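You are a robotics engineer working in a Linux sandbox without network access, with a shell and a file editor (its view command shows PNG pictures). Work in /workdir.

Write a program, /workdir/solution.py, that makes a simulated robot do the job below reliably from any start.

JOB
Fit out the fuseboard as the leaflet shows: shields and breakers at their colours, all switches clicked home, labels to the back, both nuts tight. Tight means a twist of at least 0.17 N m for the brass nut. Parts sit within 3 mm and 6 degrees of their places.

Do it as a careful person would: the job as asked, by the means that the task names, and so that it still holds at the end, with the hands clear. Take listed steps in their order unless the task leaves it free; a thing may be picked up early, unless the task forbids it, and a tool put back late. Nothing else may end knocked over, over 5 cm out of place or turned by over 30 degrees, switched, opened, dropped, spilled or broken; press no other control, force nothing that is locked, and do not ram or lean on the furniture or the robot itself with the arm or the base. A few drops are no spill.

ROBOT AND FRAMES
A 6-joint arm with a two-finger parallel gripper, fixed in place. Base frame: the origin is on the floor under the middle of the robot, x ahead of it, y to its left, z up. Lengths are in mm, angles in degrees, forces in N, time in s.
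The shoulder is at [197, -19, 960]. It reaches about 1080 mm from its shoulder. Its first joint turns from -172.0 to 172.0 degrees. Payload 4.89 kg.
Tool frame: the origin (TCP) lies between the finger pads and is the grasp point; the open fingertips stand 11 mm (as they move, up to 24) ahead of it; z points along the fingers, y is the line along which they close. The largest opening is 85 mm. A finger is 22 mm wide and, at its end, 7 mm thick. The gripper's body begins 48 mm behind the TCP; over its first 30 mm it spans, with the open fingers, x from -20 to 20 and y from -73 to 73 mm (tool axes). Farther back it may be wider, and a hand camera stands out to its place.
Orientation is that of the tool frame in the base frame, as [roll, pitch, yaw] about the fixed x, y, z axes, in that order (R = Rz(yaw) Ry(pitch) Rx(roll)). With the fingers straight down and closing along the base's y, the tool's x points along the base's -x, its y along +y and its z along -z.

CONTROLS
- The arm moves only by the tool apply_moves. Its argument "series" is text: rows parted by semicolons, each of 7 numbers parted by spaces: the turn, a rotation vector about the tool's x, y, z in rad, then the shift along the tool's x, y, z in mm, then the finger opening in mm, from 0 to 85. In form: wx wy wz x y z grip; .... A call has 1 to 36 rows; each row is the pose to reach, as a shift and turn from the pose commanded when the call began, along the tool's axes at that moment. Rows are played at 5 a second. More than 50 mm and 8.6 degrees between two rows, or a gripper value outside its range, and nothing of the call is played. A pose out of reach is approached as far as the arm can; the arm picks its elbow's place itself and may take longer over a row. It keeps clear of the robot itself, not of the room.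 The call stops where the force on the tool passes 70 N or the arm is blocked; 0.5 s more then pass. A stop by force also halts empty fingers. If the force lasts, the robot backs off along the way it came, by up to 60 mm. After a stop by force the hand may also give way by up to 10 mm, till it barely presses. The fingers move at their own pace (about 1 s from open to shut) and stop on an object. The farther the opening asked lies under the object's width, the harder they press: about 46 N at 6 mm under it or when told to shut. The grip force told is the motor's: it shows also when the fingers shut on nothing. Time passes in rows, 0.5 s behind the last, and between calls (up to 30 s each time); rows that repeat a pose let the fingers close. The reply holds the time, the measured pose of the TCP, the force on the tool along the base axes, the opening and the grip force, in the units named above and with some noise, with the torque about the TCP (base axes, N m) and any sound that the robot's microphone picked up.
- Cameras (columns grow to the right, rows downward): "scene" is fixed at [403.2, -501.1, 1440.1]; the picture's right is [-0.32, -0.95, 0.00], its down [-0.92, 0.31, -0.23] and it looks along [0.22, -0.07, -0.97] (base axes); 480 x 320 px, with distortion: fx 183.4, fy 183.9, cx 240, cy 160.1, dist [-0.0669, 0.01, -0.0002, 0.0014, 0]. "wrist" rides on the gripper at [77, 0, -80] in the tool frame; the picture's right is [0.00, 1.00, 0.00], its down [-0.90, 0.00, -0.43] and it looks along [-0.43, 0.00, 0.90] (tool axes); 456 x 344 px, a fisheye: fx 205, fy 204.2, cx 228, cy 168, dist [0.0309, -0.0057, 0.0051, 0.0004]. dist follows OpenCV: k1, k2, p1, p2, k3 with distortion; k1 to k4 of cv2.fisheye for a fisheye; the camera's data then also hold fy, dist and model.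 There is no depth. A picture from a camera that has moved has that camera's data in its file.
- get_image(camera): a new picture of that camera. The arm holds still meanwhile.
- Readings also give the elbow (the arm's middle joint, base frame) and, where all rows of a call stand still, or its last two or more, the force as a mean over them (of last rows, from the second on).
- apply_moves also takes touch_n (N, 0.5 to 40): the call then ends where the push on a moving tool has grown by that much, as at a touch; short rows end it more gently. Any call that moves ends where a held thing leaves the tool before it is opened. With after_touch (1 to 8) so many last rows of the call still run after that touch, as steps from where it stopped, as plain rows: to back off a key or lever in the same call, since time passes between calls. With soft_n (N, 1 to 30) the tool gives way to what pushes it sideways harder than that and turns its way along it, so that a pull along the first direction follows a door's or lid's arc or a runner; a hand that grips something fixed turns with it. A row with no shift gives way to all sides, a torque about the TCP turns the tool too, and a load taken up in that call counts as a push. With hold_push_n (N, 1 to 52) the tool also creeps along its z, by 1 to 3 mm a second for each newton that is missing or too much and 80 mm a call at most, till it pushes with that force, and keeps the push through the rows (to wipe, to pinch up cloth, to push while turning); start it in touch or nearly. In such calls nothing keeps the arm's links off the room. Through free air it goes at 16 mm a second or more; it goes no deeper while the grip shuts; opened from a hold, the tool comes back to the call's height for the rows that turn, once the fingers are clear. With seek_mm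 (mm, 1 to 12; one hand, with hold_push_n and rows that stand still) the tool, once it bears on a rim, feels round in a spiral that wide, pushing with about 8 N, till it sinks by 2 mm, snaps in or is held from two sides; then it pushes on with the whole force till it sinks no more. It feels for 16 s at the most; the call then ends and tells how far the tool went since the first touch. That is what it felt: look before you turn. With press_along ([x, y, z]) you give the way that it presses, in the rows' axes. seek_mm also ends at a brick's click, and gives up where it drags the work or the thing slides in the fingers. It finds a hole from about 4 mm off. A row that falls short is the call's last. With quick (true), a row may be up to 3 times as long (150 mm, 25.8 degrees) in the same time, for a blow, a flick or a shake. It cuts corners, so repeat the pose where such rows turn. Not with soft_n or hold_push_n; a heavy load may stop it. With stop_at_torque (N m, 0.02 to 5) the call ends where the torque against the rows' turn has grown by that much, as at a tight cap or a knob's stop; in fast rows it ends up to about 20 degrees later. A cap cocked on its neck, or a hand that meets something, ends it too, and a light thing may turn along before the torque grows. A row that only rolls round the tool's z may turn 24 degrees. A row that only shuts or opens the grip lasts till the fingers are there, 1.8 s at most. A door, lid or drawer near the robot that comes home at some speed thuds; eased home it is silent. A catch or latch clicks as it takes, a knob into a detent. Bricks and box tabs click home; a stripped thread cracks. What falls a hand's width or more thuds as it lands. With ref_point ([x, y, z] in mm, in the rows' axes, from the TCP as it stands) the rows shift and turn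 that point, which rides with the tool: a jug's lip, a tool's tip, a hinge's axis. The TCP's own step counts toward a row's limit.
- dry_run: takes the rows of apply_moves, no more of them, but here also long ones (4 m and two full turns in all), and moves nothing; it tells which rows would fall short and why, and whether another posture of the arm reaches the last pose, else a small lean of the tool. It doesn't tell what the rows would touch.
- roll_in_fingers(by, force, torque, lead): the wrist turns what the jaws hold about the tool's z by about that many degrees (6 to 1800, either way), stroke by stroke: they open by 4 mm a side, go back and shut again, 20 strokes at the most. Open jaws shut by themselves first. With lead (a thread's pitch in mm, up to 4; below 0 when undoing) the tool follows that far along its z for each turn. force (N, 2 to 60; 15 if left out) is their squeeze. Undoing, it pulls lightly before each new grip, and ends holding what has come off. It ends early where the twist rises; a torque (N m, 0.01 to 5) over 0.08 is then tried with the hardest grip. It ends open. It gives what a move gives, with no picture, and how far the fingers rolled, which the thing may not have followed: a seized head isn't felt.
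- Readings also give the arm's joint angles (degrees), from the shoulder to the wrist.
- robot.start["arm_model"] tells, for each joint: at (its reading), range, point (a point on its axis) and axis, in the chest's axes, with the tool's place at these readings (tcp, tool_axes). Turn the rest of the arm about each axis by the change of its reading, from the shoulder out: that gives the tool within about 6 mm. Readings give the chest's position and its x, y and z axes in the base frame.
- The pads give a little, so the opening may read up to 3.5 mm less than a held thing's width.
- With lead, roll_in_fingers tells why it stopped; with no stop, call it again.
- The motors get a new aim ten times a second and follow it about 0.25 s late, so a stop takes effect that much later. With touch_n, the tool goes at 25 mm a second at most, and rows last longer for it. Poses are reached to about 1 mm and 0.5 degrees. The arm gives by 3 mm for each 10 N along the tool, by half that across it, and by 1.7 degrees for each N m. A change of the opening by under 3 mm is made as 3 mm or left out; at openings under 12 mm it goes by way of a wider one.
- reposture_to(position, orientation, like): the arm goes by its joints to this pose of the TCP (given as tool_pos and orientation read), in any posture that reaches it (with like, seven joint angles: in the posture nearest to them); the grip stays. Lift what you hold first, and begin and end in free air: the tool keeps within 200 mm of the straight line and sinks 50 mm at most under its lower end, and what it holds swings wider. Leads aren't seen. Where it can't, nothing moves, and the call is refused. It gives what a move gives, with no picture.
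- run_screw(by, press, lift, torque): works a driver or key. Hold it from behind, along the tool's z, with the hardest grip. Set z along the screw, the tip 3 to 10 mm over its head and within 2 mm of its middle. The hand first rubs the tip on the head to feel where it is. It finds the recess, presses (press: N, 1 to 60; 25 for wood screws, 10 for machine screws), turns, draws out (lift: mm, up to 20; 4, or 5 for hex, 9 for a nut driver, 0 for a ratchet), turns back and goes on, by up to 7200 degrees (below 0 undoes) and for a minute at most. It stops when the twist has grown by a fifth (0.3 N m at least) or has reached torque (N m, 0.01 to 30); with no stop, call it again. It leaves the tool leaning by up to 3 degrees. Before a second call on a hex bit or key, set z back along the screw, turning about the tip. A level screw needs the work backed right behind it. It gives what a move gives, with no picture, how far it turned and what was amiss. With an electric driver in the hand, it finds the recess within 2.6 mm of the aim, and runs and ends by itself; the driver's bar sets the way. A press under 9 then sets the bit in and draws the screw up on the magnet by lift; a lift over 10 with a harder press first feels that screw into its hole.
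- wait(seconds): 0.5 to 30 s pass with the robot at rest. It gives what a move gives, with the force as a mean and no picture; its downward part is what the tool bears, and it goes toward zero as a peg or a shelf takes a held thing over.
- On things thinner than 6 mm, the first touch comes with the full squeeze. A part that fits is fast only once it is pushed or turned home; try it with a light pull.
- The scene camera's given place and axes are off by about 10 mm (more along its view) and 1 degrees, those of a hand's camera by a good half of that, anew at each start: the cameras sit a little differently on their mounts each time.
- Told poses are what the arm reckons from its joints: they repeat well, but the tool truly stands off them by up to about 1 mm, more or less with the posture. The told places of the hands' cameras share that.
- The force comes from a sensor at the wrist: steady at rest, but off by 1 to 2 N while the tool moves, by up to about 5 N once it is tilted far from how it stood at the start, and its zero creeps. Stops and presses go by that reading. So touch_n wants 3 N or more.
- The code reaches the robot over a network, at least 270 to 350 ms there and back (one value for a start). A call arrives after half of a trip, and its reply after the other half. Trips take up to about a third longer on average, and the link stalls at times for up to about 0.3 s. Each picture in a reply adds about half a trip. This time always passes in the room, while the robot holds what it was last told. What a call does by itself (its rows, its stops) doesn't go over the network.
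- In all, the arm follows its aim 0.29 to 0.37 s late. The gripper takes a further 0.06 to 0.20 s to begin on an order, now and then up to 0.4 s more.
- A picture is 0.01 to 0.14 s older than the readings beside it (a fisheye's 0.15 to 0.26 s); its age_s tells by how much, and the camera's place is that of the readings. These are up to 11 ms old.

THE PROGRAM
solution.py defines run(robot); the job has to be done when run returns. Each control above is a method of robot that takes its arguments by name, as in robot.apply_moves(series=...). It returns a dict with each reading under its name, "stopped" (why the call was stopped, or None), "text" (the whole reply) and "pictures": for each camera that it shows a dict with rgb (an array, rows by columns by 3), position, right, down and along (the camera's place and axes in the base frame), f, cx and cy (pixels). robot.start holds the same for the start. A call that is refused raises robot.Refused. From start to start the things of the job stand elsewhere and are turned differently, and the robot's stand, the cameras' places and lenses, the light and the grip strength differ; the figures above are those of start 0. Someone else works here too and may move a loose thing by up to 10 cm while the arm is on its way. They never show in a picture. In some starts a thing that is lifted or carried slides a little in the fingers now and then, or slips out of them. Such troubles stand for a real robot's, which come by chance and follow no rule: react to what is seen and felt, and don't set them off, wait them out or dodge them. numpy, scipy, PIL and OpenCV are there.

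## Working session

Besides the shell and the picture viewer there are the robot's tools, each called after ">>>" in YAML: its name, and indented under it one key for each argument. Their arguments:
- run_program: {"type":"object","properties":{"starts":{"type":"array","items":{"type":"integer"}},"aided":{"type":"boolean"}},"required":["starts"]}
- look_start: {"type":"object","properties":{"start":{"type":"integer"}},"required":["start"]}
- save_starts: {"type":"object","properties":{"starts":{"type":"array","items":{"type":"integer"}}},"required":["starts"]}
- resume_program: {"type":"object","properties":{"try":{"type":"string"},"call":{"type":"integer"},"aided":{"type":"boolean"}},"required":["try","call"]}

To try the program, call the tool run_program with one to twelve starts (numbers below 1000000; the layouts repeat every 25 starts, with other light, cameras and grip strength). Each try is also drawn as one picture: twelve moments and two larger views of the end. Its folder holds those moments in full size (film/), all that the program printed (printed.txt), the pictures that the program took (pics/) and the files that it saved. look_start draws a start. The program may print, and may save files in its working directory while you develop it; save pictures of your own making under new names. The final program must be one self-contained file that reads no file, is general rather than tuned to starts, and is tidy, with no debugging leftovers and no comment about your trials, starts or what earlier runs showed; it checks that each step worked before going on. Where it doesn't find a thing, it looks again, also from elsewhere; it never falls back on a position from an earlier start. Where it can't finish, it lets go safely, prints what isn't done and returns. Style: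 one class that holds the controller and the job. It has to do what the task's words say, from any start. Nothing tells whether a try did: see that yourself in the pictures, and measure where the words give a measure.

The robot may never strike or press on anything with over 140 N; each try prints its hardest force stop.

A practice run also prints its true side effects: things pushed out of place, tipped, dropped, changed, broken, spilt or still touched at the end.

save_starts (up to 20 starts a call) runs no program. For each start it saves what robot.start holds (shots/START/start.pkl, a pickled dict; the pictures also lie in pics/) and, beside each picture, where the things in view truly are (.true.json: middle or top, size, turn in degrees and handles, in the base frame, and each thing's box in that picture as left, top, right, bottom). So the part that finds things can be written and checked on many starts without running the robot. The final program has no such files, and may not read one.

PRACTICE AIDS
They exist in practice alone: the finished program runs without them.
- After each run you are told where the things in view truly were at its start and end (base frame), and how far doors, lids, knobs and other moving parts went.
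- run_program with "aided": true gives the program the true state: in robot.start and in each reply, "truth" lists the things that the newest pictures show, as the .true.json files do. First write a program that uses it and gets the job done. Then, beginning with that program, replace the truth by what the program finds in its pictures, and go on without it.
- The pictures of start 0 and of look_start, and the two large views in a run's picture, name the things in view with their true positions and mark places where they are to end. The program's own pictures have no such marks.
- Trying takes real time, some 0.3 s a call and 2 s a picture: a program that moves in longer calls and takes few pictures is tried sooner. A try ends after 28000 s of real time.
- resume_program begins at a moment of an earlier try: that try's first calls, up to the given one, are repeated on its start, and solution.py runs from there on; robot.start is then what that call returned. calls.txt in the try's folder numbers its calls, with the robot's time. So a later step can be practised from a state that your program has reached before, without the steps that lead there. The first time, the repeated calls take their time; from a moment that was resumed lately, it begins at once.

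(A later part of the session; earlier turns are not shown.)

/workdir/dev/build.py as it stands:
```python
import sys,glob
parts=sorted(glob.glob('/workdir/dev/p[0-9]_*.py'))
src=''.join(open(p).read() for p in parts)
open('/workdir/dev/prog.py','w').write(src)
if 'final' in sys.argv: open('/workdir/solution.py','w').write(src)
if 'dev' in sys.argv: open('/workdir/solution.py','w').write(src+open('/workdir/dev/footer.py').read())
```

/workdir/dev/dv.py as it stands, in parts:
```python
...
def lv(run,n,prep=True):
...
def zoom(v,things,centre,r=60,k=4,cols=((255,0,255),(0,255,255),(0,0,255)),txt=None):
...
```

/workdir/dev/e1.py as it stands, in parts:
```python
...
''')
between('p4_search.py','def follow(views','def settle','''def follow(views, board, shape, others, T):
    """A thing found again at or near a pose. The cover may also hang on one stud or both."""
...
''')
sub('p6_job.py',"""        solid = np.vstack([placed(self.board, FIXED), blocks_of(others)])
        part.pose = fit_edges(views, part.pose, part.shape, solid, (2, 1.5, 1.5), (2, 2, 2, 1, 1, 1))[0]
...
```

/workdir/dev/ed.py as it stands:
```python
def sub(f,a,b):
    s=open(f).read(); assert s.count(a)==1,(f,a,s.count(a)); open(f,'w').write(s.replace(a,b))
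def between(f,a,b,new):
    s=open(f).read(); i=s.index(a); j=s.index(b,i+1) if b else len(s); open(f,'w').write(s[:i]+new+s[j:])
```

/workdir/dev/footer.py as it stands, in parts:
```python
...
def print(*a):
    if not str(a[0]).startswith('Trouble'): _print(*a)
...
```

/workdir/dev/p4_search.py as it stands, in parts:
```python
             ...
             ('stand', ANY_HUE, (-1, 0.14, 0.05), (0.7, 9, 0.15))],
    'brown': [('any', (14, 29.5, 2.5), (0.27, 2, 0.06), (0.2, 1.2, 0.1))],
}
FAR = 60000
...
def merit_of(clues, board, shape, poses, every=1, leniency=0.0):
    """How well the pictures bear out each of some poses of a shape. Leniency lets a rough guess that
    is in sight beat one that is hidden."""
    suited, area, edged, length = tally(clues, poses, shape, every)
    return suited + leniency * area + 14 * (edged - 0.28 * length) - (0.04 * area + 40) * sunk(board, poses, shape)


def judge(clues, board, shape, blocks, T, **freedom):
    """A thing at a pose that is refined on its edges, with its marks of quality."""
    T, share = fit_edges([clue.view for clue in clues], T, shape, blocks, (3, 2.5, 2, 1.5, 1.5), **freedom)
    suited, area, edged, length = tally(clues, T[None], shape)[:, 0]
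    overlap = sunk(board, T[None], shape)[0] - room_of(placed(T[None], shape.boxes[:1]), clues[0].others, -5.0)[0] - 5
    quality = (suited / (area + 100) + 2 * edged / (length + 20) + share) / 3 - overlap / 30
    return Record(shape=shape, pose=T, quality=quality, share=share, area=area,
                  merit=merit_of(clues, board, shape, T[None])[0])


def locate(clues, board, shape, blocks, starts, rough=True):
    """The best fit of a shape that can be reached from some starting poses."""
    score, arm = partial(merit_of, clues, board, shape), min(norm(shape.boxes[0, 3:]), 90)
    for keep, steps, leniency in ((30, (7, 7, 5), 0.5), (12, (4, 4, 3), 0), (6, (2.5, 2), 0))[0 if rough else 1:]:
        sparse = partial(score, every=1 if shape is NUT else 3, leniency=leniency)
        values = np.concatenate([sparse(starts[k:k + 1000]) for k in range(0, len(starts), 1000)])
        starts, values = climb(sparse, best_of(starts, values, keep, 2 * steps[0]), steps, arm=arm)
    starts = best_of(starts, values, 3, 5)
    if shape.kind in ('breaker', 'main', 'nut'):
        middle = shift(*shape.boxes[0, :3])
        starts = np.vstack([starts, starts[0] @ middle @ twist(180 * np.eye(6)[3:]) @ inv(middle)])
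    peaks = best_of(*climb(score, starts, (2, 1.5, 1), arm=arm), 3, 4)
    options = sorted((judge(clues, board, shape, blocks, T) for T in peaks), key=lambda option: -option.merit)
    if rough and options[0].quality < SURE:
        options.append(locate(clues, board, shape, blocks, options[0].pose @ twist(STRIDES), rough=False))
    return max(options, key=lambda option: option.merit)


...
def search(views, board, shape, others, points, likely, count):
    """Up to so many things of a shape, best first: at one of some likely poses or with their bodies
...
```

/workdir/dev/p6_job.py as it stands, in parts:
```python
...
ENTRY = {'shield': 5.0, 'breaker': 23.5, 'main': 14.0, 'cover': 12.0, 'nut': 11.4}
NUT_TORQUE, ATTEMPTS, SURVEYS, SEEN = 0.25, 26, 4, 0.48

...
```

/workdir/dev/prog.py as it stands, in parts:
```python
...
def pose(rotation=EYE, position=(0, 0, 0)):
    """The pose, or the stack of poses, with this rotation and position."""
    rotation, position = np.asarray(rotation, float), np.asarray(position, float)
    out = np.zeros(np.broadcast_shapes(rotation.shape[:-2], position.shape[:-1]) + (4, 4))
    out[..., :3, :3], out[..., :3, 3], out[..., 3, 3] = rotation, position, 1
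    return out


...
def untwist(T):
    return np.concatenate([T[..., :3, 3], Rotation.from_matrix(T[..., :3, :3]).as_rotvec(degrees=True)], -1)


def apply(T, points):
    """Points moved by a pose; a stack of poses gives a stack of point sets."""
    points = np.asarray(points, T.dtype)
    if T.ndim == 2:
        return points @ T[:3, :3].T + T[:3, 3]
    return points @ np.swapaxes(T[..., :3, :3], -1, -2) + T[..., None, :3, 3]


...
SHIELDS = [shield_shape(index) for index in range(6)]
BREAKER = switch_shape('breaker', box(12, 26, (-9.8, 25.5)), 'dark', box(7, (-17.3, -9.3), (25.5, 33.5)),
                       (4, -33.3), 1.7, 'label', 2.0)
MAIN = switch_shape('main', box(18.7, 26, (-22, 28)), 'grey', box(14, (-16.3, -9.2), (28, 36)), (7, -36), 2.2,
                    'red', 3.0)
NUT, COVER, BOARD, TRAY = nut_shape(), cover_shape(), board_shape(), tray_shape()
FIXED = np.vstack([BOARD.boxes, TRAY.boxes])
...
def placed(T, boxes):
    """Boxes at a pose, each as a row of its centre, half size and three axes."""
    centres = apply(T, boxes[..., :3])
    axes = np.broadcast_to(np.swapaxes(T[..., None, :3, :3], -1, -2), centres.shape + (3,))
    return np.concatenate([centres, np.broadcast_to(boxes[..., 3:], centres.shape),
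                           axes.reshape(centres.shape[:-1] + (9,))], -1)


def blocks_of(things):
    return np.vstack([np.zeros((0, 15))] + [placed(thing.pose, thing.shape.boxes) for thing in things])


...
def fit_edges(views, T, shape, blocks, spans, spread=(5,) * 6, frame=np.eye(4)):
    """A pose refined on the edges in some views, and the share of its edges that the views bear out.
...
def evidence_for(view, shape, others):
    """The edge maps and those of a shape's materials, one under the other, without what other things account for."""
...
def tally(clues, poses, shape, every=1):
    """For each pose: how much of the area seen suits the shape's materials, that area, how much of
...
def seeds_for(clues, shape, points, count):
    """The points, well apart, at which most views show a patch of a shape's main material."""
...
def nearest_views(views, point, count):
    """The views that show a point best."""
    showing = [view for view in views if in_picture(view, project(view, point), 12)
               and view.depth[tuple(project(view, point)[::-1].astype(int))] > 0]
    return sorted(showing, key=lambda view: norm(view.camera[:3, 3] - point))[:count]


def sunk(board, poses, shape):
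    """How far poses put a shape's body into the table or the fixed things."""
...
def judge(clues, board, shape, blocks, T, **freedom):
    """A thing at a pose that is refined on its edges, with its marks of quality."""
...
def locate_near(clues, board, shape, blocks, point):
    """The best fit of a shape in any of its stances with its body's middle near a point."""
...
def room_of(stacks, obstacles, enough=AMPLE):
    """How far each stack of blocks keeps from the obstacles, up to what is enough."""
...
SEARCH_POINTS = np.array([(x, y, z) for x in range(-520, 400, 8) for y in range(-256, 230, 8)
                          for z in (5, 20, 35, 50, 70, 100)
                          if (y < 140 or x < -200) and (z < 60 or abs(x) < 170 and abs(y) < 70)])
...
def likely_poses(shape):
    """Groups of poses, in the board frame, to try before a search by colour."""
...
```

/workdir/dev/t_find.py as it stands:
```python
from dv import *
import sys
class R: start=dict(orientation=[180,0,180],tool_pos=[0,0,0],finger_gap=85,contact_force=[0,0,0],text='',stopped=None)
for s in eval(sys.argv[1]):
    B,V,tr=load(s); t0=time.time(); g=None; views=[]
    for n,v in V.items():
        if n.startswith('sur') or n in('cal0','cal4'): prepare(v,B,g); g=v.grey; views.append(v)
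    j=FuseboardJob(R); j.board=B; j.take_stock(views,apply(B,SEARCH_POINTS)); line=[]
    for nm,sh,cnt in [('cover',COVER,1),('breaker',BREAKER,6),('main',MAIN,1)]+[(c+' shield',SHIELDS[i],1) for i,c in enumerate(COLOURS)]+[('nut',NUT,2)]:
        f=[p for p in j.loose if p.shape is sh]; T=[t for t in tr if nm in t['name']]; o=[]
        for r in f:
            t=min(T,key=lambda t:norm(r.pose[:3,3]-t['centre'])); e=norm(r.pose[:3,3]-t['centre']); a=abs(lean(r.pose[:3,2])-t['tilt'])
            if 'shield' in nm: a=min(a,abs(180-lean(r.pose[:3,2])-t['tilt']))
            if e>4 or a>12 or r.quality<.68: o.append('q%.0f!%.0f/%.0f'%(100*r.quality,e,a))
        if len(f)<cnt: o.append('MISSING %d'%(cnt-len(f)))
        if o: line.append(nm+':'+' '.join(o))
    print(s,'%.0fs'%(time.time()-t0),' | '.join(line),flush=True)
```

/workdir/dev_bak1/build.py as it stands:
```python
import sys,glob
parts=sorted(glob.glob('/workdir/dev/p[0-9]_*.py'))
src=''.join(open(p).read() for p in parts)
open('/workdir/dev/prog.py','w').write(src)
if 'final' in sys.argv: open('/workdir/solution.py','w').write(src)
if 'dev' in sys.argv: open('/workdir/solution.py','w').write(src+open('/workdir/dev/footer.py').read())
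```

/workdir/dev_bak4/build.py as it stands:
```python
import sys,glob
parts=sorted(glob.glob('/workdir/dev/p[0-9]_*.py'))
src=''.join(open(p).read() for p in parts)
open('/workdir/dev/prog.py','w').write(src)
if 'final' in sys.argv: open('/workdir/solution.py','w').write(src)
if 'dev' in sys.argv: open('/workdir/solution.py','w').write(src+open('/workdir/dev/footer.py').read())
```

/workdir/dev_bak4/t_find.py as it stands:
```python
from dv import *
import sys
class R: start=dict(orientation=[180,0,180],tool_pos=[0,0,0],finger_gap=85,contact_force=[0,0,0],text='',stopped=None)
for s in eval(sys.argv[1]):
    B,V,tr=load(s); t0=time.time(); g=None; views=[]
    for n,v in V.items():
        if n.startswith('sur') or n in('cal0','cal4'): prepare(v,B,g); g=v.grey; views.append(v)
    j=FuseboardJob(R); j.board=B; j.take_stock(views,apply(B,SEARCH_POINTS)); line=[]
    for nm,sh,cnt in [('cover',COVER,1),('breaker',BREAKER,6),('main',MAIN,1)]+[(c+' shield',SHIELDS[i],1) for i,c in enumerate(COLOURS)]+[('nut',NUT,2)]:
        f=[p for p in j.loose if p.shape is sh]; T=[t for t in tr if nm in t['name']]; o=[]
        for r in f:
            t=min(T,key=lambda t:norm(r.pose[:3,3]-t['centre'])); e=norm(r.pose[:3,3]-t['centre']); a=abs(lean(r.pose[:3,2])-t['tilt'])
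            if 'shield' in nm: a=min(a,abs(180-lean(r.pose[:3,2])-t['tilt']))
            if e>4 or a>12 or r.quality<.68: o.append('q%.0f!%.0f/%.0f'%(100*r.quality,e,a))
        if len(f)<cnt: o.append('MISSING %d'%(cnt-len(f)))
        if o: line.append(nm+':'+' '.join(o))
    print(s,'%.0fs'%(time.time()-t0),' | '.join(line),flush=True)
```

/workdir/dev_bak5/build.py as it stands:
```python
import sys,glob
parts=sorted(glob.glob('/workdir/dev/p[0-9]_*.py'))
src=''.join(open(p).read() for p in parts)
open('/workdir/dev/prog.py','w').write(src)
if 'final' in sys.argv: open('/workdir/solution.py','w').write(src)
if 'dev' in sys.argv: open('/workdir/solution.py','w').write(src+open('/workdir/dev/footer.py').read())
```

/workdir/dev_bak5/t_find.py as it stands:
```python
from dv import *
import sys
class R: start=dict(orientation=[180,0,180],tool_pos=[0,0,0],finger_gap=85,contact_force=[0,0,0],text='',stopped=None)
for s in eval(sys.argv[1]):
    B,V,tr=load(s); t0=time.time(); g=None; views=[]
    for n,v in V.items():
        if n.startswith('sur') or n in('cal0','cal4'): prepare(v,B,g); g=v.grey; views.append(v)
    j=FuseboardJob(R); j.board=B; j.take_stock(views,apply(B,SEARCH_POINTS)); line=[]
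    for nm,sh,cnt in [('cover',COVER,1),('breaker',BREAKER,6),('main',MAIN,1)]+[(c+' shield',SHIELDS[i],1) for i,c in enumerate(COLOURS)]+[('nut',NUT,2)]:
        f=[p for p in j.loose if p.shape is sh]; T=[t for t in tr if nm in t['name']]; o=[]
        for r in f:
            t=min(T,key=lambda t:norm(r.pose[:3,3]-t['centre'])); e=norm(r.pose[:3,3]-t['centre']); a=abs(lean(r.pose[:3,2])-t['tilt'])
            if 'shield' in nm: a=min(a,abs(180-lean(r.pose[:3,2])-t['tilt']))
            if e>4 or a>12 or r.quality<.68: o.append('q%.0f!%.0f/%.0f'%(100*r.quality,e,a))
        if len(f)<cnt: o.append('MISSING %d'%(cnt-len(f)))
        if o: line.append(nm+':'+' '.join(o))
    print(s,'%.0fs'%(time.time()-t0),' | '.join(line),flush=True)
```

```bash
cd /workdir/dev; cat ed.py; python - <<'E'
from ed import *
sub('p4_search.py',"""    'brown': [('any', (14, 29.5, 2.5), (0.27, 2, 0.06), (0.2, 1.2, 0.1))],
""","""    'brown': [('any', (14, 29.5, 2.5), (0.27, 2, 0.06), (0.2, 1.2, 0.1)),
              ('any', (6, 28, 5), (0.03, 0.44, 0.1), (1.0, 9, 0.1))],
""")
sub('p4_search.py',"""    quality = (suited / (area + 100) + 2 * edged / (length + 20) + share) / 3 - overlap / 30
""","""    in_sight = min(area / 6000, 1) if shape is COVER else 1
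    quality = in_sight * (suited / (area + 100) + 2 * edged / (length + 20) + share) / 3 - overlap / 30
""")
E
python build.py dev; cat > t_tmp.py <<'E'
from dv import *
np.set_printoptions(precision=1,suppress=True,linewidth=200)
for R,sets in (('033_start33',(range(178,183),range(188,193),range(201,206),range(208,213),range(213,232))),('033_start37',(range(243,248),range(248,267),range(272,277)))):
  for ns in sets:
    vs=[lv(R,n) for n in ns]; B=vs[0].board; others=[p for p in vs[0].parts if p.shape is not COVER]
    t=time.time(); f=search(vs,B,COVER,others,apply(B,SEARCH_POINTS),[B@likely_poses(COVER)[0]],1)
    print(R,ns,[('q%.2f'%r.quality,untwist(inv(B)@r.pose)) for r in f],time.time()-t,flush=True)
E
python t_tmp.py; sed -n 245,300p ../runs/033_start37/log.txt | cut -c1-170
```

```text
def sub(f,a,b):
    s=open(f).read(); assert s.count(a)==1,(f,a,s.count(a)); open(f,'w').write(s.replace(a,b))
def between(f,a,b,new):
    s=open(f).read(); i=s.index(a); j=s.index(b,i+1) if b else len(s); open(f,'w').write(s[:i]+new+s[j:])
033_start33 range(178, 183) [('q0.80', array([  0.5, -96.7,  31.1,  34.2,  -0.1,   0.1]))] 7.882940053939819
033_start33 range(188, 193) [('q0.80', array([  0.9, -97.3,  30.9,  34.2,  -0.1,  -0. ]))] 9.742525100708008
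033_start33 range(201, 206) [('q0.76', array([  0.7, -97.3,  30.8,  34. ,  -0.1,   0. ]))] 8.271042346954346
033_start33 range(208, 213) [('q0.80', array([  1. , -97.2,  30.9,  34.2,  -0. ,  -0. ]))] 10.604044437408447
033_start33 range(213, 232) [('q0.76', array([  0.7, -97.2,  31. ,  34.1,  -0.1,   0.1]))] 12.288620471954346
033_start37 range(243, 248) [('q0.90', array([ -1.6, -98.6,  30.2,  33.1,   0.1,   0.1]))] 8.088591814041138
033_start37 range(248, 267) [('q0.90', array([ -1.6, -98.5,  30.3,  33.2,   0.1,   0.1]))] 11.482935905456543
033_start37 range(272, 277) [('q0.87', array([ -1.5, -98.5,  30.1,  33.2,   0.2,  -0.1]))] 9.416382789611816
 835     height 0.9 F0.3
 835     height 0.9 F0.3
 844     call (-7.6 1.1 87.1) F [ -2.7 -10.7  39.8] g 52.0  heard: snap
 848     fast True
 848 == advance blue breaker call 378
 854     follow breaker v[118, 119] q0.75 a6524 (-8.3 0.9 58.8|1 1 -2) moved 1.1/2.1 ERR(-2 -0 -2 t1/0)
 854    DONE blue breaker [ 1.  -0.5  2.1] [0. 0. 0. 1. 0. 0.]
 854 == advance orange breaker call 382
 861     follow breaker v[120, 121] q0.72 a6851 (253.7 -87.8 33.1|1 0 94) moved 0.3/1.7 ERR(-1 -0 -0 t1/0)
 861     follow breaker v[120, 121] q0.84 a6009 (225.9 -20.8 33.4|0 0 1) moved 3.8/1.4 ERR(-1 1 -3 t0/0)
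 861   pick breaker (254.0 -87.8 33.0|-0 -0 94) w52/68 lean 0/0 -> (22.0 0.0 59.3|0 0 0)
 868     follow breaker v[122] q0.74 a3183 (255.0 -87.3 33.6|-1 -3 91) moved 1.3/3.8 ERR(0 0 0 t3/0)
 876     gap 52.0 (253.9 -87.7 33.3|-0 -0 93)  ERR(-1 -0 0 t0/0)
 882 ## INJECT breaker (79.9 -22.1 100.0|-0 -0 23)
 882 !! TROUBLE a breaker slipped out of the fingers
 886 == hunt True
 903     follow cover v[126, 127, 123] q0.93 a25736 (0.1 -160.2 3.6|-1 3 -180) moved 0.5/0.9 ERR(-1 -0 -3 t2/0)
 903     follow breaker v[123, 124, 127, 125] q0.86 a7889 (226.0 -22.0 35.9|0 -1 -0) moved 2.8/1.7 ERR(-1 -0 -0 t1/0)
 903     search breaker want 1: 
 903 == hunt False
 976     follow cover v[139, 140, 138] q0.94 a31712 (0.4 -160.3 4.8|-0 -1 -180) moved 1.2/3.0 ERR(-1 -0 -2 t1/0)
 976     follow breaker v[145, 146, 144, 130] q0.87 a9878 (226.3 -22.1 35.0|1 -1 -0) moved 0.9/0.7 ERR(-0 -0 -1 t1/0)
 976     follow main v[132, 133, 131, 134] q0.72 a10196 (-375.2 77.0 19.0|-88 -54 -87) moved 0.2/0.9 ERR(-1 -1 -0 t90/90)
 976     follow nut v[131, 128, 137, 132] q0.96 a1654 (-206.6 -9.9 9.2|-4 3 -92) moved 0.5/2.2 ERR(-1 -1 -1 t5/0)
 976     follow nut v[131, 132, 128, 134] q0.93 a1467 (-273.7 49.2 9.2|2 3 97) moved 2.7/177.1 ERR(-1 -0 -1 t3/0)
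 976     search breaker want 1: 
 976 == hunt False
1054     follow cover v[148, 158, 147, 149] q0.95 a31616 (-0.1 -160.5 4.9|-0 1 -180) moved 0.5/1.8 ERR(-1 -0 -1 t1/0)
1054     follow breaker v[165, 164, 149, 163] q0.84 a8961 (225.5 -21.9 36.3|1 0 0) moved 1.6/1.6 ERR(-1 0 -0 t1/0)
1054     follow main v[151, 152] q0.68 a4924 (-374.8 77.4 18.5|-87 -54 -88) moved 0.8/1.4 ERR(-1 -1 -1 t89/90)
1054     follow nut v[150, 151, 147, 156] q0.94 a1575 (-206.5 -10.2 9.8|-3 3 -92) moved 0.6/1.3 ERR(-1 -1 -1 t4/0)
1054     follow nut v[151, 150] q0.92 a837 (-273.2 48.2 9.6|-5 4 97) moved 1.2/5.8 ERR(-0 -1 -1 t6/0)
1054     search breaker want 1: 
1054 == hunt False
1132     follow cover v[177, 176, 178, 175] q0.94 a39164 (0.3 -160.2 4.6|-0 -0 -180) moved 0.6/1.0 ERR(-1 -0 -2 t0/0)
1132     follow breaker v[184, 182, 183, 168] q0.86 a10598 (225.4 -22.7 37.0|-2 0 2) moved 1.1/2.8 ERR(-1 -1 1 t2/0)
1132     follow main v[170, 171, 172, 169] q0.74 a10712 (-375.2 77.3 18.9|-88 -55 -87) moved 0.6/1.3 ERR(-1 -1 -0 t90/90)
1132     follow nut v[169, 166, 175, 170] q0.94 a1680 (-206.6 -9.9 9.6|-4 2 -92) moved 0.4/1.6 ERR(-1 -1 -1 t4/0)
1132     follow nut v[170, 169, 172, 171] q0.94 a1606 (-273.4 48.8 9.5|-3 4 97) moved 0.7/1.8 ERR(-1 -1 -1 t5/0)
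1132     search breaker want 1: q0.60(257.7 -75.3 28.2|70 -122 20)
1132 == audit
1156     refit [-0.27  0.38  0.02]
1156     follow orange_sh v[185, 186, 187] q0.83 a3330 (22.3 -0.1 42.4|-1 1 -180) moved 0.5/1.1 ERR(-1 -1 0 t1/0)
1156     follow white_sh v[185, 186, 187] q0.86 a4172 (51.6 -0.1 41.8|-1 2 -180) moved 0.5/1.3 ERR(-1 -1 -0 t1/0)
1156     follow breaker v[185, 186, 187] q0.78 a6819 (-97.8 0.7 59.4|1 -1 -0) moved 0.7/1.2 ERR(-1 0 -1 t1/0)
1156     follow breaker v[185, 186, 187] q0.79 a7786 (-68.3 0.3 60.3|1 1 0) moved 1.1/1.3 ERR(-1 -0 -0 t1/0)
1156     follow breaker v[185, 186, 187] q0.75 a8034 (-38.1 0.4 59.9|0 0 -1) moved 0.8/0.7 ERR(-0 -0 -0 t0/0)
1156     follow breaker v[185, 186, 187] q0.76 a8451 (-8.9 0.4 59.8|0 1 1) moved 1.1/1.8 ERR(-2 -0 -1 t2/0)
1156 == advance orange breaker call 525
1163     follow breaker v[188, 189] q0.54 a5777 (257.7 -75.6 28.4|136 77 -53) moved 0.4/179.4 ERR(-1 1 -1 t139/139)
1163     follow breaker v[188, 189] q0.86 a5836 (225.4 -22.2 36.7|1 0 0) moved 1.1/2.5 ERR(-2 0 0 t1/0)
1163   pick breaker (257.7 -75.6 28.5|136 77 -53) w52/61 lean 6/45 -> (-249.9 -116.2 12.0|47 81 -47)
1168     follow breaker v[190] q0.33 a2800 (259.0 -74.3 26.6|138 74 -50) moved 2.6/3.1 ERR(1 2 -3 t141/139)
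1168     gap 61.2 (257.7 -75.6 28.5|136 77 -53)  ERR(-1 1 -1 t139/139)
1168 !! TROUBLE a breaker seems to have moved
1172 == advance orange breaker call 533
```

```bash
cd /workdir/dev; sed -n 300,335p ../runs/033_start37/log.txt | cut -c1-170; cat > t_tmp.py <<'E'
from dv import *
np.set_printoptions(precision=1,suppress=True,linewidth=200)
R='033_start37'
v=lv(R,190); B=v.board; T=min((p for p in v.parts if p.shape is BREAKER),key=lambda p:norm(apply(inv(B),p.pose[:3,3])-(257,-75,28))).pose
rows=[]
for ns in (range(123,128),range(128,147),range(147,166),range(166,185),(188,189)):
    vs=[lv(R,n) for n in ns]; others=[p for p in vs[0].parts if norm(p.pose[:3,3]-T[:3,3])>10]
    allc=[evidence_for(v,BREAKER,others) for v in vs]
    seeds=seeds_for(allc,BREAKER,apply(B,SEARCH_POINTS),14); print([int(norm(s-T[:3,3])) for s in seeds])
    vs=nearest_views(vs,T[:3,3],5)
    clues=[evidence_for(v,BREAKER,others) for v in vs]; solid=np.vstack([placed(B,FIXED),blocks_of(others)])
    r=judge(clues,B,BREAKER,solid,T); print([v.n for v in vs],'true q%.2f sh%.2f m%.0f'%(r.quality,r.share,r.merit),tally(clues,r.pose[None],BREAKER)[:,0],sunk(B,r.pose[None],BREAKER),untwist(inv(B)@r.pose))
    if len(vs)==5: rows.append(np.hstack([zoom(v,[r],T[:3,3],40,3) for v in vs]))
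cv2.imwrite('o.png',np.vstack(rows[:3]))
E
python t_tmp.py
```

```text
1172 == advance orange breaker call 533
1179     follow breaker v[191, 192] q0.57 a6175 (258.0 -76.0 29.1|135 76 -53) moved 0.9/0.8 ERR(-0 0 -0 t139/139)
1179     follow breaker v[191, 192] q0.78 a6278 (225.6 -22.3 36.1|-0 1 -1) moved 0.6/1.2 ERR(-1 0 -0 t1/0)
1179   pick breaker (258.0 -76.0 29.2|135 76 -53) w52/61 lean 6/45 -> (-249.9 -116.2 12.0|47 81 -47)
1184     follow breaker v[193] q0.34 a2814 (258.4 -75.2 27.4|136 76 -52) moved 2.0/1.0 ERR(0 1 -2 t140/139)
1192     gap 52.4 (258.0 -76.0 28.9|136 76 -53)  ERR(-0 0 -0 t139/139)
1200     follow_in_hand breaker v194 q0.95 a5384 (-250.9 -116.1 35.7|47 81 -47) moved 0.8/0.0 ERR(-0 -0 -1 t90/91) prior ERR(0 -1 -1 t90/91)
1205     call (-254.0 -108.8 29.5) F [-1.8 -0.6  0.7] g 52.0 row 8: TOUCH; the commanded pose now lies on the row's line,
1205     height 0.6 F0.7
1208 == advance orange breaker call 549
1215     follow breaker v[195, 196] q0.86 a6214 (-249.8 -115.8 10.6|47 80 -46) moved 2.0/1.2 ERR(-1 0 -2 t89/90)
1215   pick breaker (-249.9 -115.8 12.0|47 81 -47) w52/68 lean 30/60 -> (226.0 -143.5 35.8|0 -0 180)
1221     follow breaker v[197] q0.96 a3252 (-251.0 -113.7 9.9|47 81 -47) moved 3.2/0.6 ERR(-2 2 -2 t90/90)
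1229     gap 52.0 (-250.1 -115.6 12.0|47 81 -47)  ERR(-1 0 -0 t90/90)
1238     follow_in_hand breaker v198 q0.76 a5234 (225.7 -144.1 82.9|0 0 180) moved 0.4/0.0 ERR(-1 -1 -0 t0/0) prior ERR(-1 -1 -1 t0/0)
1245     call (244.2 -143.4 54.0) F [-0.4  0.2  2.2] g 52.0 row 24: TOUCH; the commanded pose now lies on the row's line
1245     height 0.4 F2.2
1245     height 0.4 F2.2
1248 == advance orange breaker call 565
1256     follow breaker v[199, 200] q0.74 a6539 (226.2 -143.8 36.0|0 -1 -179) moved 0.5/1.4 ERR(-1 -0 -0 t1/0)
1256   pick breaker (226.1 -143.6 35.8|0 0 -179) w52/68 lean 0/0 -> (22.0 0.0 59.3|-0 0 0)
1259     follow breaker v[201] q0.82 a3245 (226.0 -140.8 38.2|-0 11 -178) moved 3.7/6.8 ERR(-1 3 2 t7/0)
1268     gap 52.4 (226.2 -143.7 35.8|0 0 -179)  ERR(-0 -0 -1 t0/0)
1270 NEWLINE stopped in row 7: the held thing left the tool; the commanded pose is now the measured one
1270     call (226.6 -143.3 95.7) F [ 0.6 -0.2 -0.3] g 29.6 row 7: the held thing left the tool; the commanded pose is n
1270 !! TROUBLE a breaker slipped out of the fingers
1273 == hunt True
1291     follow cover v[204, 205] q0.92 a18231 (0.5 -160.1 5.0|-0 0 -180) moved 0.6/0.3 ERR(-1 0 -1 t0/0)
1291     follow breaker v[203, 204, 205] q0.80 a5188 (226.9 -21.5 35.3|-1 -0 -1) moved 1.7/1.5 ERR(-0 1 -1 t1/0)
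1291     search breaker want 1: q0.81(227.6 -142.5 36.7|-0 0 -176)
1291 == audit
1304     refit [-0.18 -0.05  0.06]
1304     follow orange_sh v[207, 208, 209] q0.82 a3305 (22.1 -0.0 42.4|-2 -0 -180) moved 0.4/1.1 ERR(-1 -1 0 t1/0)
1304     follow white_sh v[207, 208, 209] q0.84 a4169 (51.5 -0.2 42.2|-1 2 -180) moved 0.6/1.5 ERR(-2 -1 -0 t1/0)
1304     follow breaker v[207, 208, 209] q0.80 a6813 (-97.2 0.6 60.0|1 -1 -0) moved 1.2/1.9 ERR(-0 0 -0 t2/0)
1304     follow breaker v[207, 208, 209] q0.79 a7761 (-67.8 0.3 60.3|0 -0 0) moved 1.1/0.5 ERR(-1 -0 -0 t0/0)
[275, 40, 29, 219, 173, 307, 257, 142, 226, 190, 244, 291, 26, 339]
[123, 127, 126] true q0.45 sh0.80 m384 [-1465.9  5249.1   380.7   887.8] [0.] [258.5 -76.   28.1 135.8  78.1 -51.7]
[614, 40, 450, 17, 37, 378, 27, 347, 99, 114, 195, 315, 437, 340]
[145, 144, 143, 146, 141] true q0.51 sh0.76 m2641 [  155.8 10118.7   667.2  1749. ] [0.] [257.9 -75.9  28.1 135.2  76.8 -53.8]
[37, 32, 445, 40, 458, 275, 339, 14, 243, 307, 387, 211, 89, 614]
[164, 165, 163, 149, 162] true q0.50 sh0.75 m2400 [ -467.  10429.1   716.7  1828.2] [0.] [258.  -75.9  28.4 135.4  77.6 -52.9]
[604, 33, 9, 458, 358, 329, 40, 391, 345, 354, 421, 89, 379, 119]
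[182, 184, 183, 181, 168] true q0.60 sh0.78 m5351 [2302.8 9893.7  707.1 1747.9] [0.] [257.9 -75.8  28.  134.6  76.9 -54. ]
[40, 42, 89, 9, 36, 32, 106, 38, 195, 167, 105, 120, 164, 71]
[189, 188] true q0.54 sh0.78 m2011 [ 218.5 5777.6  399.8  970.6] [0.] [257.7 -75.6  28.5 135.8  76.5 -53.1]
```

View /workdir/dev/o.png

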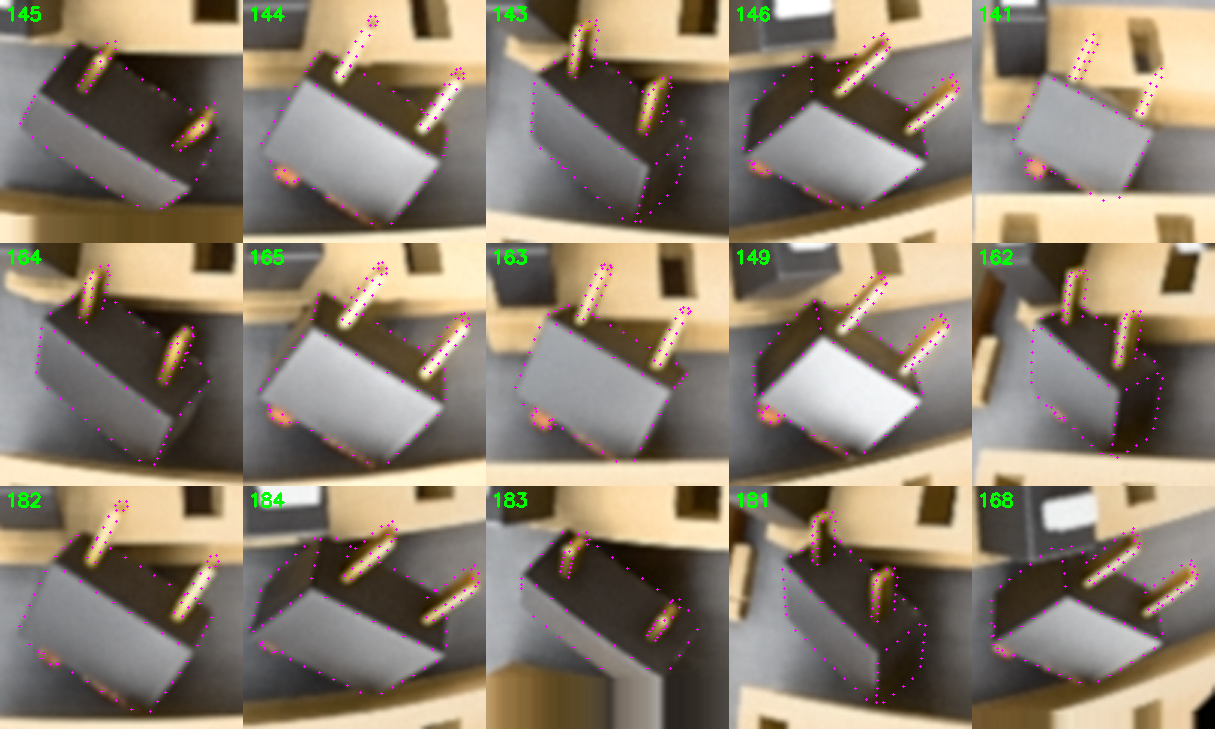

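```bash
cd /workdir/dev; cat > t_tmp.py <<'E'
from dv import *
import sys
np.set_printoptions(precision=0,suppress=True,linewidth=200)
sets={'a':[('033_start33',range(213,232)),('033_start37',range(248,267)),('033_start37',range(128,147))],'b':[('033_start%d'%s,None) for s in (29,30,36,39,43,48)]}[sys.argv[1]]
for R,ns in sets:
    vs=[lv(R,n) for n in (ns or range(10,26))]; B=vs[0].board; others=vs[0].parts if ns else lv(R,26).parts
    clues={id(v):evidence_for(v,BREAKER,others) for v in vs}; solid=np.vstack([placed(B,FIXED),blocks_of(others)])
    out=[]
    for s in seeds_for(clues.values(),BREAKER,apply(B,SEARCH_POINTS),14):
        near=[clues[id(v)] for v in nearest_views(vs,s,5)]
        if len(near)<2: continue
        r=locate_near(near,B,BREAKER,solid,s); su,a,e,l=tally(near,r.pose[None],BREAKER)[:,0]
        base=(su/(a+100)+2*e/(l+20)+r.share)/3
        out.append(((2*e/(l+20)+r.share)/2-(base-r.quality),r.quality,su/(a+100),r.share,a,apply(inv(B),r.pose[:3,3])))
    out.sort(key=lambda o:-o[0]); print(R,len(others),['e%.2f q%.2f c%.2f sh%.2f a%.0f %s'%o for o in out[:3]],flush=True)
E
(python t_tmp.py a & python t_tmp.py b; wait)
```

```text
033_start29 16 ['e0.60 q0.57 c0.68 sh0.94 a260 [ 326. -138.   -6.]', 'e0.47 q0.41 c0.35 sh0.59 a5092 [-118.  -88.   -2.]', 'e0.47 q0.37 c0.24 sh0.52 a1704 [-122.   62.    6.]']
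033_start33 15 ['e0.47 q0.46 c0.45 sh0.54 a4091 [ 47. 137.  33.]', 'e0.42 q0.41 c0.38 sh0.35 a6199 [-88. -95.  19.]', 'e0.42 q0.39 c0.32 sh0.38 a6458 [ 89. -97.  28.]']
033_start30 16 ['e0.58 q0.30 c-0.04 sh0.93 a503 [336. -21.   4.]', 'e0.47 q0.30 c0.05 sh0.58 a5091 [-124.  -85.    3.]', 'e0.41 q0.24 c-0.01 sh0.53 a5159 [-82. -84.   4.]']
033_start37 15 ['e0.43 q0.35 c0.17 sh0.36 a5506 [ 87. -92.  17.]', 'e0.41 q0.37 c0.27 sh0.38 a5930 [ 87. -99.  29.]', 'e0.40 q0.43 c0.48 sh0.37 a5557 [-90. -96.  19.]']
033_start36 16 ['e0.43 q0.38 c0.49 sh0.81 a549 [ 304. -135.   -8.]', 'e0.37 q0.31 c0.39 sh0.59 a1625 [ 222. -188.   -1.]', 'e0.31 q0.24 c0.12 sh0.38 a5540 [180. -28.  18.]']
033_start37 15 ['e0.78 q0.55 c0.10 sh0.76 a10165 [258. -75.  28.]', 'e0.47 q0.42 c0.36 sh0.53 a5289 [-110.  -88.   -2.]', 'e0.41 q0.28 c0.04 sh0.48 a5730 [ 52. -87.  -3.]']
033_start39 16 ['e0.35 q0.17 c-0.18 sh0.39 a2648 [-407. -272.   42.]', 'e0.34 q0.26 c0.33 sh0.61 a2036 [ 230. -184.   -3.]', 'e0.29 q0.12 c-0.14 sh0.41 a4943 [ 85. -88.  -2.]']
033_start43 16 ['e0.57 q0.53 c0.62 sh0.93 a235 [ 308. -138.   -6.]', 'e0.43 q0.32 c0.09 sh0.45 a5045 [198. -28.  12.]', 'e0.38 q0.29 c0.13 sh0.45 a5416 [181. -27.  18.]']
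033_start48 16 ['e0.47 q0.19 c-0.10 sh0.97 a13 [ 278. -137.   -4.]', 'e0.44 q0.41 c0.55 sh0.65 a3708 [ 289. -187.   -3.]', 'e0.44 q0.38 c0.26 sh0.47 a5000 [196. -28.  12.]']
```

```bash
cd /workdir/dev; python - <<'E'
import re,glob,collections,numpy as np
from prog import *
d=collections.defaultdict(list)
for f in glob.glob('../runs/03[03]_*/log.txt'):
    for l in open(f):
        m=re.search(r'follow\S* (\S+) v\S*[\d, ]*\]? q(\S+) a(\d+)',l)
        if m and float(m[2])>0.45: d[m[1].split('_')[-1]].append(int(m[3]))
for k,v in d.items(): print(k,len(v),sorted(v)[:14])
for s in (COVER,BREAKER,MAIN,SHIELDS[0],NUT): print(s.kind,s.skin[:,6].sum())
E
```

```text
sh 790 [1694, 1697, 1700, 1725, 1772, 1780, 1782, 1792, 1847, 1855, 1870, 1875, 1875, 1876]
nut 361 [455, 507, 534, 551, 558, 563, 578, 587, 588, 617, 617, 624, 625, 626]
breaker 1131 [1430, 2161, 2413, 2661, 2733, 2738, 2771, 2927, 2938, 3027, 3051, 3069, 3080, 3096]
cover 115 [0, 12203, 12419, 12495, 12508, 12512, 12563, 12593, 12639, 12671, 12789, 13020, 13176, 13224]
main 213 [4571, 4611, 4749, 4924, 5033, 5147, 5151, 5155, 5325, 5472, 5507, 5513, 5547, 5549]
cover 55205.600000000006
breaker 11221.6
main 19626.999999999996
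shield 5367.999999999999
nut 2459.0
```

```bash
cd /workdir/dev; python - <<'E'
from ed import *
between('p4_search.py','def judge(','def locate(','''def judge(clues, board, shape, blocks, T, **freedom):
    """A thing at a pose that is refined on its edges, with its marks of quality. What is nearly hidden
    counts for little. Glare turns a breaker's black faces grey, so very good edges can speak for it alone."""
    T, share = fit_edges([clue.view for clue in clues], T, shape, blocks, (3, 2.5, 2, 1.5, 1.5), **freedom)
    suited, area, edged, length = tally(clues, T[None], shape)[:, 0]
    colour, edges = suited / (area + 100), edged / (length + 20) + share / 2
    likeness = max((colour + 2 * edges) / 3, edges - 0.12 if shape is BREAKER else -1)
    in_sight = min(area / (0.12 * shape.skin[:, 6].sum()), 1)
    overlap = sunk(board, T[None], shape)[0] - room_of(placed(T[None], shape.boxes[:1]), clues[0].others, -5.0)[0] - 5
    return Record(shape=shape, pose=T, quality=in_sight * likeness - overlap / 30, share=share, area=area,
                  merit=merit_of(clues, board, shape, T[None])[0])


''')
sub('p6_job.py','0.25, 26, 4, 0.48','0.25, 30, 6, 0.48')
E
python build.py dev; python t_lint.py; awk '{ if ($1+0>=1850 && $1+0<=2100) print }' ../runs/033_start29/log.txt | cut -c1-150 | head -50; grep -n "_sh " ../runs/033_start29/log.txt | awk -F: '{print $2}' | awk '{ if (($1+0>=440 && $1+0<=500)||($1+0>=780 && $1+0<=830)) print }' | cut -c1-150
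```

```text
unused method __init__
unused run
1860 NEWLINE stopped: the twist at the wrist rose to the torque asked for
1860     call (-148.6 0.0 95.0) F [ 0.2 -0.7 -0. ] g 36.8 the twist at the wrist rose to the torque asked for fingers rolled: 256.0
1863 == advance left nut call 799
1869     follow nut v[250, 251] q0.78 a1548 (-148.3 0.5 70.7|-3 -0 32) moved 7.2/12.9 ERR(0 1 -1 t3/0)
1869    DONE left nut [ 0.6 -1.1  2.6] 
1869 == advance right nut call 803
1877     follow nut v[252, 253] q0.92 a1703 (-269.5 -14.7 9.5|0 4 63) moved 1.3/7.4 ERR(0 -0 -0 t4/0)
1877   pick nut (-269.4 -14.9 10.5|0 0 63) w25/41 lean 0/0 -> (148.0 -0.0 71.8|-0 0 30)
1882     follow nut v[254] q0.82 a877 (-264.9 -15.6 19.0|10 10 58) moved 9.7/15.2 ERR(5 -1 9 t14/0)
1890     gap 24.4 (-269.4 -14.9 10.5|0 0 63)  ERR(1 -0 1 t0/0)
1896 ## INJECT nut (113.0 -0.6 124.1|0 0 33)
1896 !! TROUBLE a nut slipped out of the fingers
1899 == hunt True
1916     search nut want 1: q0.75(118.5 120.7 2.8|44 67 -2)
1916 == audit
1928     refit [-0.24  0.18  0.1 ]
1928     follow breaker v[260, 261, 262] q0.80 a7752 (-97.8 0.5 59.6|1 -2 1) moved 0.6/2.1 ERR(1 1 -0 t2/0)
1928     follow breaker v[260, 261, 262] q0.77 a9382 (-68.1 0.7 59.8|1 -0 1) moved 0.8/1.6 ERR(0 1 -0 t1/0)
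1928     follow breaker v[260, 261, 262] q0.77 a9556 (-37.8 0.8 59.6|1 -1 1) moved 0.9/2.0 ERR(1 2 -0 t2/0)
1928     follow breaker v[260, 261, 262] q0.77 a9167 (-7.2 0.7 60.0|1 -1 0) moved 1.3/1.9 ERR(1 1 0 t2/0)
1928     follow breaker v[260, 261, 262] q0.70 a9353 (21.9 0.0 59.5|0 -0 0) moved 0.3/0.1 ERR(0 -0 -0 t0/0)
1928     follow breaker v[260, 261, 262] q0.75 a9908 (51.7 0.7 59.6|1 1 -1) moved 0.8/1.8 ERR(-0 1 -0 t2/0)
1928     follow main v[260, 261, 262] q0.75 a16708 (92.9 0.7 56.9|1 0 -0) moved 0.8/0.9 ERR(-0 1 -0 t1/0)
1928     follow nut v[260, 261, 262] q0.71 a1672 (-148.3 -0.2 71.3|-7 3 57) moved 0.6/27.5 ERR(-0 -0 -1 t7/0)
1928 == advance right nut call 832
1937     follow nut v[263, 264] q0.66 a455 (118.8 121.4 1.9|45 73 -0) moved 1.4/5.7 ERR(1 0 1 t86/88)
1937 == straighten
1937 !! TROUBLE no grasp for a nut
1946 == hunt True
1962     search nut want 1: q0.74(119.7 122.3 -2.9|4 -7 -3)
1962 == advance right nut call 848
1962 !! TROUBLE a nut is not where it was
1967 == hunt True
1982     search nut want 1: q0.74(120.8 121.9 0.0|46 15 -123)
1982 == advance right nut call 860
1990     follow nut v[275, 276] q0.69 a507 (118.3 120.7 4.2|98 -23 123) moved 5.0/132.8 ERR(0 -0 3 t77/88)
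1990 == straighten
1990   pick nut (118.3 120.8 4.0|98 -23 123) w32/40 lean 10/10 -> (118.3 120.8 4.0|98 -23 123)
1999     follow nut v[277] q0.76 a762 (118.0 121.5 1.6|99 -28 119) moved 2.6/4.8 ERR(-0 0 1 t80/88)
2007     gap 17.2 (118.2 120.8 3.1|98 -23 123)  ERR(-0 -0 2 t77/88)
2010 == set_down
2018     call (-16.6 -150.9 44.2) F [-0.1 -0.7  0.6] g 17.2 row 17: TOUCH; the commanded pose now lies on the row's line
2022 == advance right nut call 874
2027     follow nut v[278, 279] q0.81 a1430 (-21.9 -142.2 11.2|-9 89 14) moved 8.5/172.6 ERR(0 1 -1 t89/88)
2027   pick nut (-22.0 -142.4 12.3|-120 -15 -120) w25/41 lean 30/60 -> (18.0 -183.0 10.5|-0 0 15)
2036     follow nut v[280] q0.85 a804 (-22.7 -141.9 12.1|-122 -18 -114) moved 0.9/4.5 ERR(-1 1 0 t94/88)
2044     gap 24.8 (-21.9 -142.4 12.3|-120 -15 -120)  ERR(0 0 0 t90/88)
2053     follow_in_hand nut v281 q0.91 a1204 (15.4 -183.2 27.2|-0 3 15) moved 7.3/3.2 ERR(-2 -1 -7 t3/3) prior ERR(1 -0 0 t0/3)
2056     follow_in_hand nut v282 q0.91 a1204 (17.9 -182.7 34.1|0 0 15) moved 0.1/0.0 ERR(-2 0 -7 t0/1) prior ERR(-2 0 -7 t0/1)
2061     call (34.7 -178.6 31.1) F [ 2.5 -1.7 -0.9] g 24.8 row 12: TOUCH; the commanded pose now lies on the row's line
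 450     follow_in_hand yellow_sh v83 q0.97 a3727 (-35.8 -0.0 64.4|-1 -0 180) moved 6.3/0.5 ERR(3 0 -3 t0/0) prior ERR(1 0 3 t0/0)
 452     follow_in_hand yellow_sh v84 q0.94 a3728 (-37.4 -0.4 70.6|1 0 -180) moved 0.1/0.0 ERR(2 1 -2 t0/0) prior ERR(2 1 -2 t0/0)
 466     follow yellow_sh v[85, 86] q0.91 a4809 (-38.9 0.3 44.0|-15 1 -179) moved 2.3/9.7 ERR(1 0 0 t10/13)
 466   pick yellow_sh (-38.9 0.3 44.1|-16 1 -179) w58/74 lean 10/0 -> (-38.0 -0.0 42.0|0 -0 180)
 469     follow yellow_sh v[87] q0.97 a2461 (-39.2 0.2 44.5|-20 1 -179) moved 0.5/2.6 ERR(1 0 1 t13/13)
 482     follow_in_hand yellow_sh v88 q0.88 a3689 (-37.6 -0.0 71.3|-0 0 -180) moved 0.1/0.0 ERR(1 0 -1 t0/3) prior ERR(1 0 -1 t0/3)
 496     follow yellow_sh v[89, 90] q0.97 a4480 (-37.9 0.1 41.9|5 1 -180) moved 0.2/3.0 ERR(1 0 -0 t3/0)
 800     follow red_sh v[131, 132, 133] q0.90 a4559 (-68.0 0.3 42.0|9 -1 180) moved 0.3/6.1 ERR(0 1 0 t6/0)
 800     follow yellow_sh v[131, 132, 133] q0.93 a4893 (-38.2 -0.2 42.0|-0 1 -180) moved 0.3/0.5 ERR(0 0 0 t1/0)
 800     follow blue_sh v[131, 132, 133] q0.96 a4831 (-8.0 -0.0 41.9|1 -1 179) moved 0.1/1.1 ERR(1 0 -0 t1/0)
 800     follow orange_sh v[131, 132, 133] q0.90 a4882 (22.2 -0.4 41.7|0 -0 180) moved 0.5/0.4 ERR(1 1 -0 t0/0)
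 800     follow white_sh v[131, 132, 133] q0.90 a4914 (52.0 -0.6 42.0|1 2 0) moved 0.6/2.4 ERR(-0 -0 0 t2/0)
 808     follow red_sh v[134, 135] q0.94 a4090 (-67.9 0.3 41.9|-2 0 -180) moved 0.1/5.1 ERR(0 1 0 t1/0)
```

```bash
cd /workdir/dev; cat all.sh; (timeout 550 python t_reg.py '033_start3[07]' 'breaker|cover' & timeout 550 python t_reg.py '033_start4[38]' 'breaker|cover|nut'; wait) 2>&1 | tail -40
```

```text
export OMP_NUM_THREADS=1 OPENBLAS_NUM_THREADS=1; cd /workdir/dev; python build.py; (python $1 'range(0,25,2)' $2 > /tmp/o1 2>&1 &  python $1 'range(1,25,2)' $2 > /tmp/o2 2>&1; wait); sort -s -n -k1,1 /tmp/o1 /tmp/o2
start43 nut [190, 191] q 0.90->0.90 [204.9  33.    7.5] err [ 0.1  0.4 -2.6] t3/180
start43 nut [194, 195] q 0.92->0.92 [ 102.2 -146.7    6.8] err [ 0.1 -0.5 -3.2] t3/180
start37 breaker [188, 189] q 0.54->0.67 [257.7 -75.6  28.4] err [-0.6  0.5 -0.9] t139/139
start37 breaker [191, 192] q 0.57->0.65 [258.  -76.   29.1] err [-0.3  0.1 -0.2] t139/139
start37 cover [270, 271] q 0.39->0.04 [  4.9 -26.4  -9.3] err [ -2.5  74.7 -33.2] t3/32
start37 cover [296, 297] q 0.66->0.90 [ -1.5 -98.6  30.6] err [-0.7 -0.1 -0.7] t33/32
start37 breaker [316, 317, 318] q 0.66->0.73 [22.2 -0.3 59.8] err [-1.1 -1.1 -0.5] t1/0
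start37 breaker [333, 334, 335] q 0.67->0.74 [21.8  0.3 59.8] err [ 0.  -0.9 -0.5] t1/0
134 [0.783, 0.787, 1.819]
start48 nut [229, 230] q 0.93->0.93 [-233.8  -42.1    7.1] err [ 0.4  0.3 -2.7] t4/180
163 [0.819, 0.824, 0.893]
```

```bash
cd /workdir/dev; bash all.sh t_find.py 2>&1 | cut -c1-200 | tail -50
```

```text
0 18s 
1 18s 
2 26s 
3 18s 
4 19s 
5 25s blue shield:q81!8/17
6 32s nut:q67!3/1
7 18s blue shield:q90!6/15
8 19s 
9 23s 
10 19s 
11 18s 
12 31s breaker:q66!6/12
13 18s 
14 18s 
15 17s 
16 18s 
17 19s 
18 17s 
19 17s 
20 18s 
21 16s 
22 18s 
23 25s 
24 17s 
```

```bash
cd /workdir/dev; cp -r /workdir/dev /workdir/dev_bak6; python build.py final; wc -l ../solution.py; tail -5 ../solution.py; grep -n "truth\|pickle\|open(" ../solution.py; head -30 ../solution.py
```

```text
2096 ../solution.py
        print('Not done: ' + ', '.join(undone) if undone else 'The fuseboard is fitted out.')


def run(robot):
    FuseboardJob(robot).run()
"""Fit out the fuseboard: shields, breakers, main switch, cover frame and two brass nuts.

The hand camera is calibrated on the board, and every part is found by fitting its shape to several
pictures. A planner picks grasps that are clear of the surroundings, and stands a toppled part up
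or lays it down anew where it cannot go to its place in one go. Each step is checked by eye or feel.

Lengths are in mm. Poses are 4 x 4 matrices in the robot's base frame. The board frame has its
origin on the mat under the middle of the row of pockets, x to the right and y to the back.
"""
import itertools
from functools import partial
from types import SimpleNamespace as Record

import cv2
import numpy as np
from numpy.linalg import inv, norm
from scipy.ndimage import gaussian_filter1d
from scipy.optimize import least_squares, linear_sum_assignment
from scipy.spatial.transform import Rotation

# ------------------------------------------------------------------------------------------ poses

EYE = np.eye(3)
UP = EYE[2]
FINGERS_DOWN = np.diag([1.0, -1.0, -1.0])


def pose(rotation=EYE, position=(0, 0, 0)):
    """The pose, or the stack of poses, with this rotation and position."""
    rotation, position = np.asarray(rotation, float), np.asarray(position, float)
```

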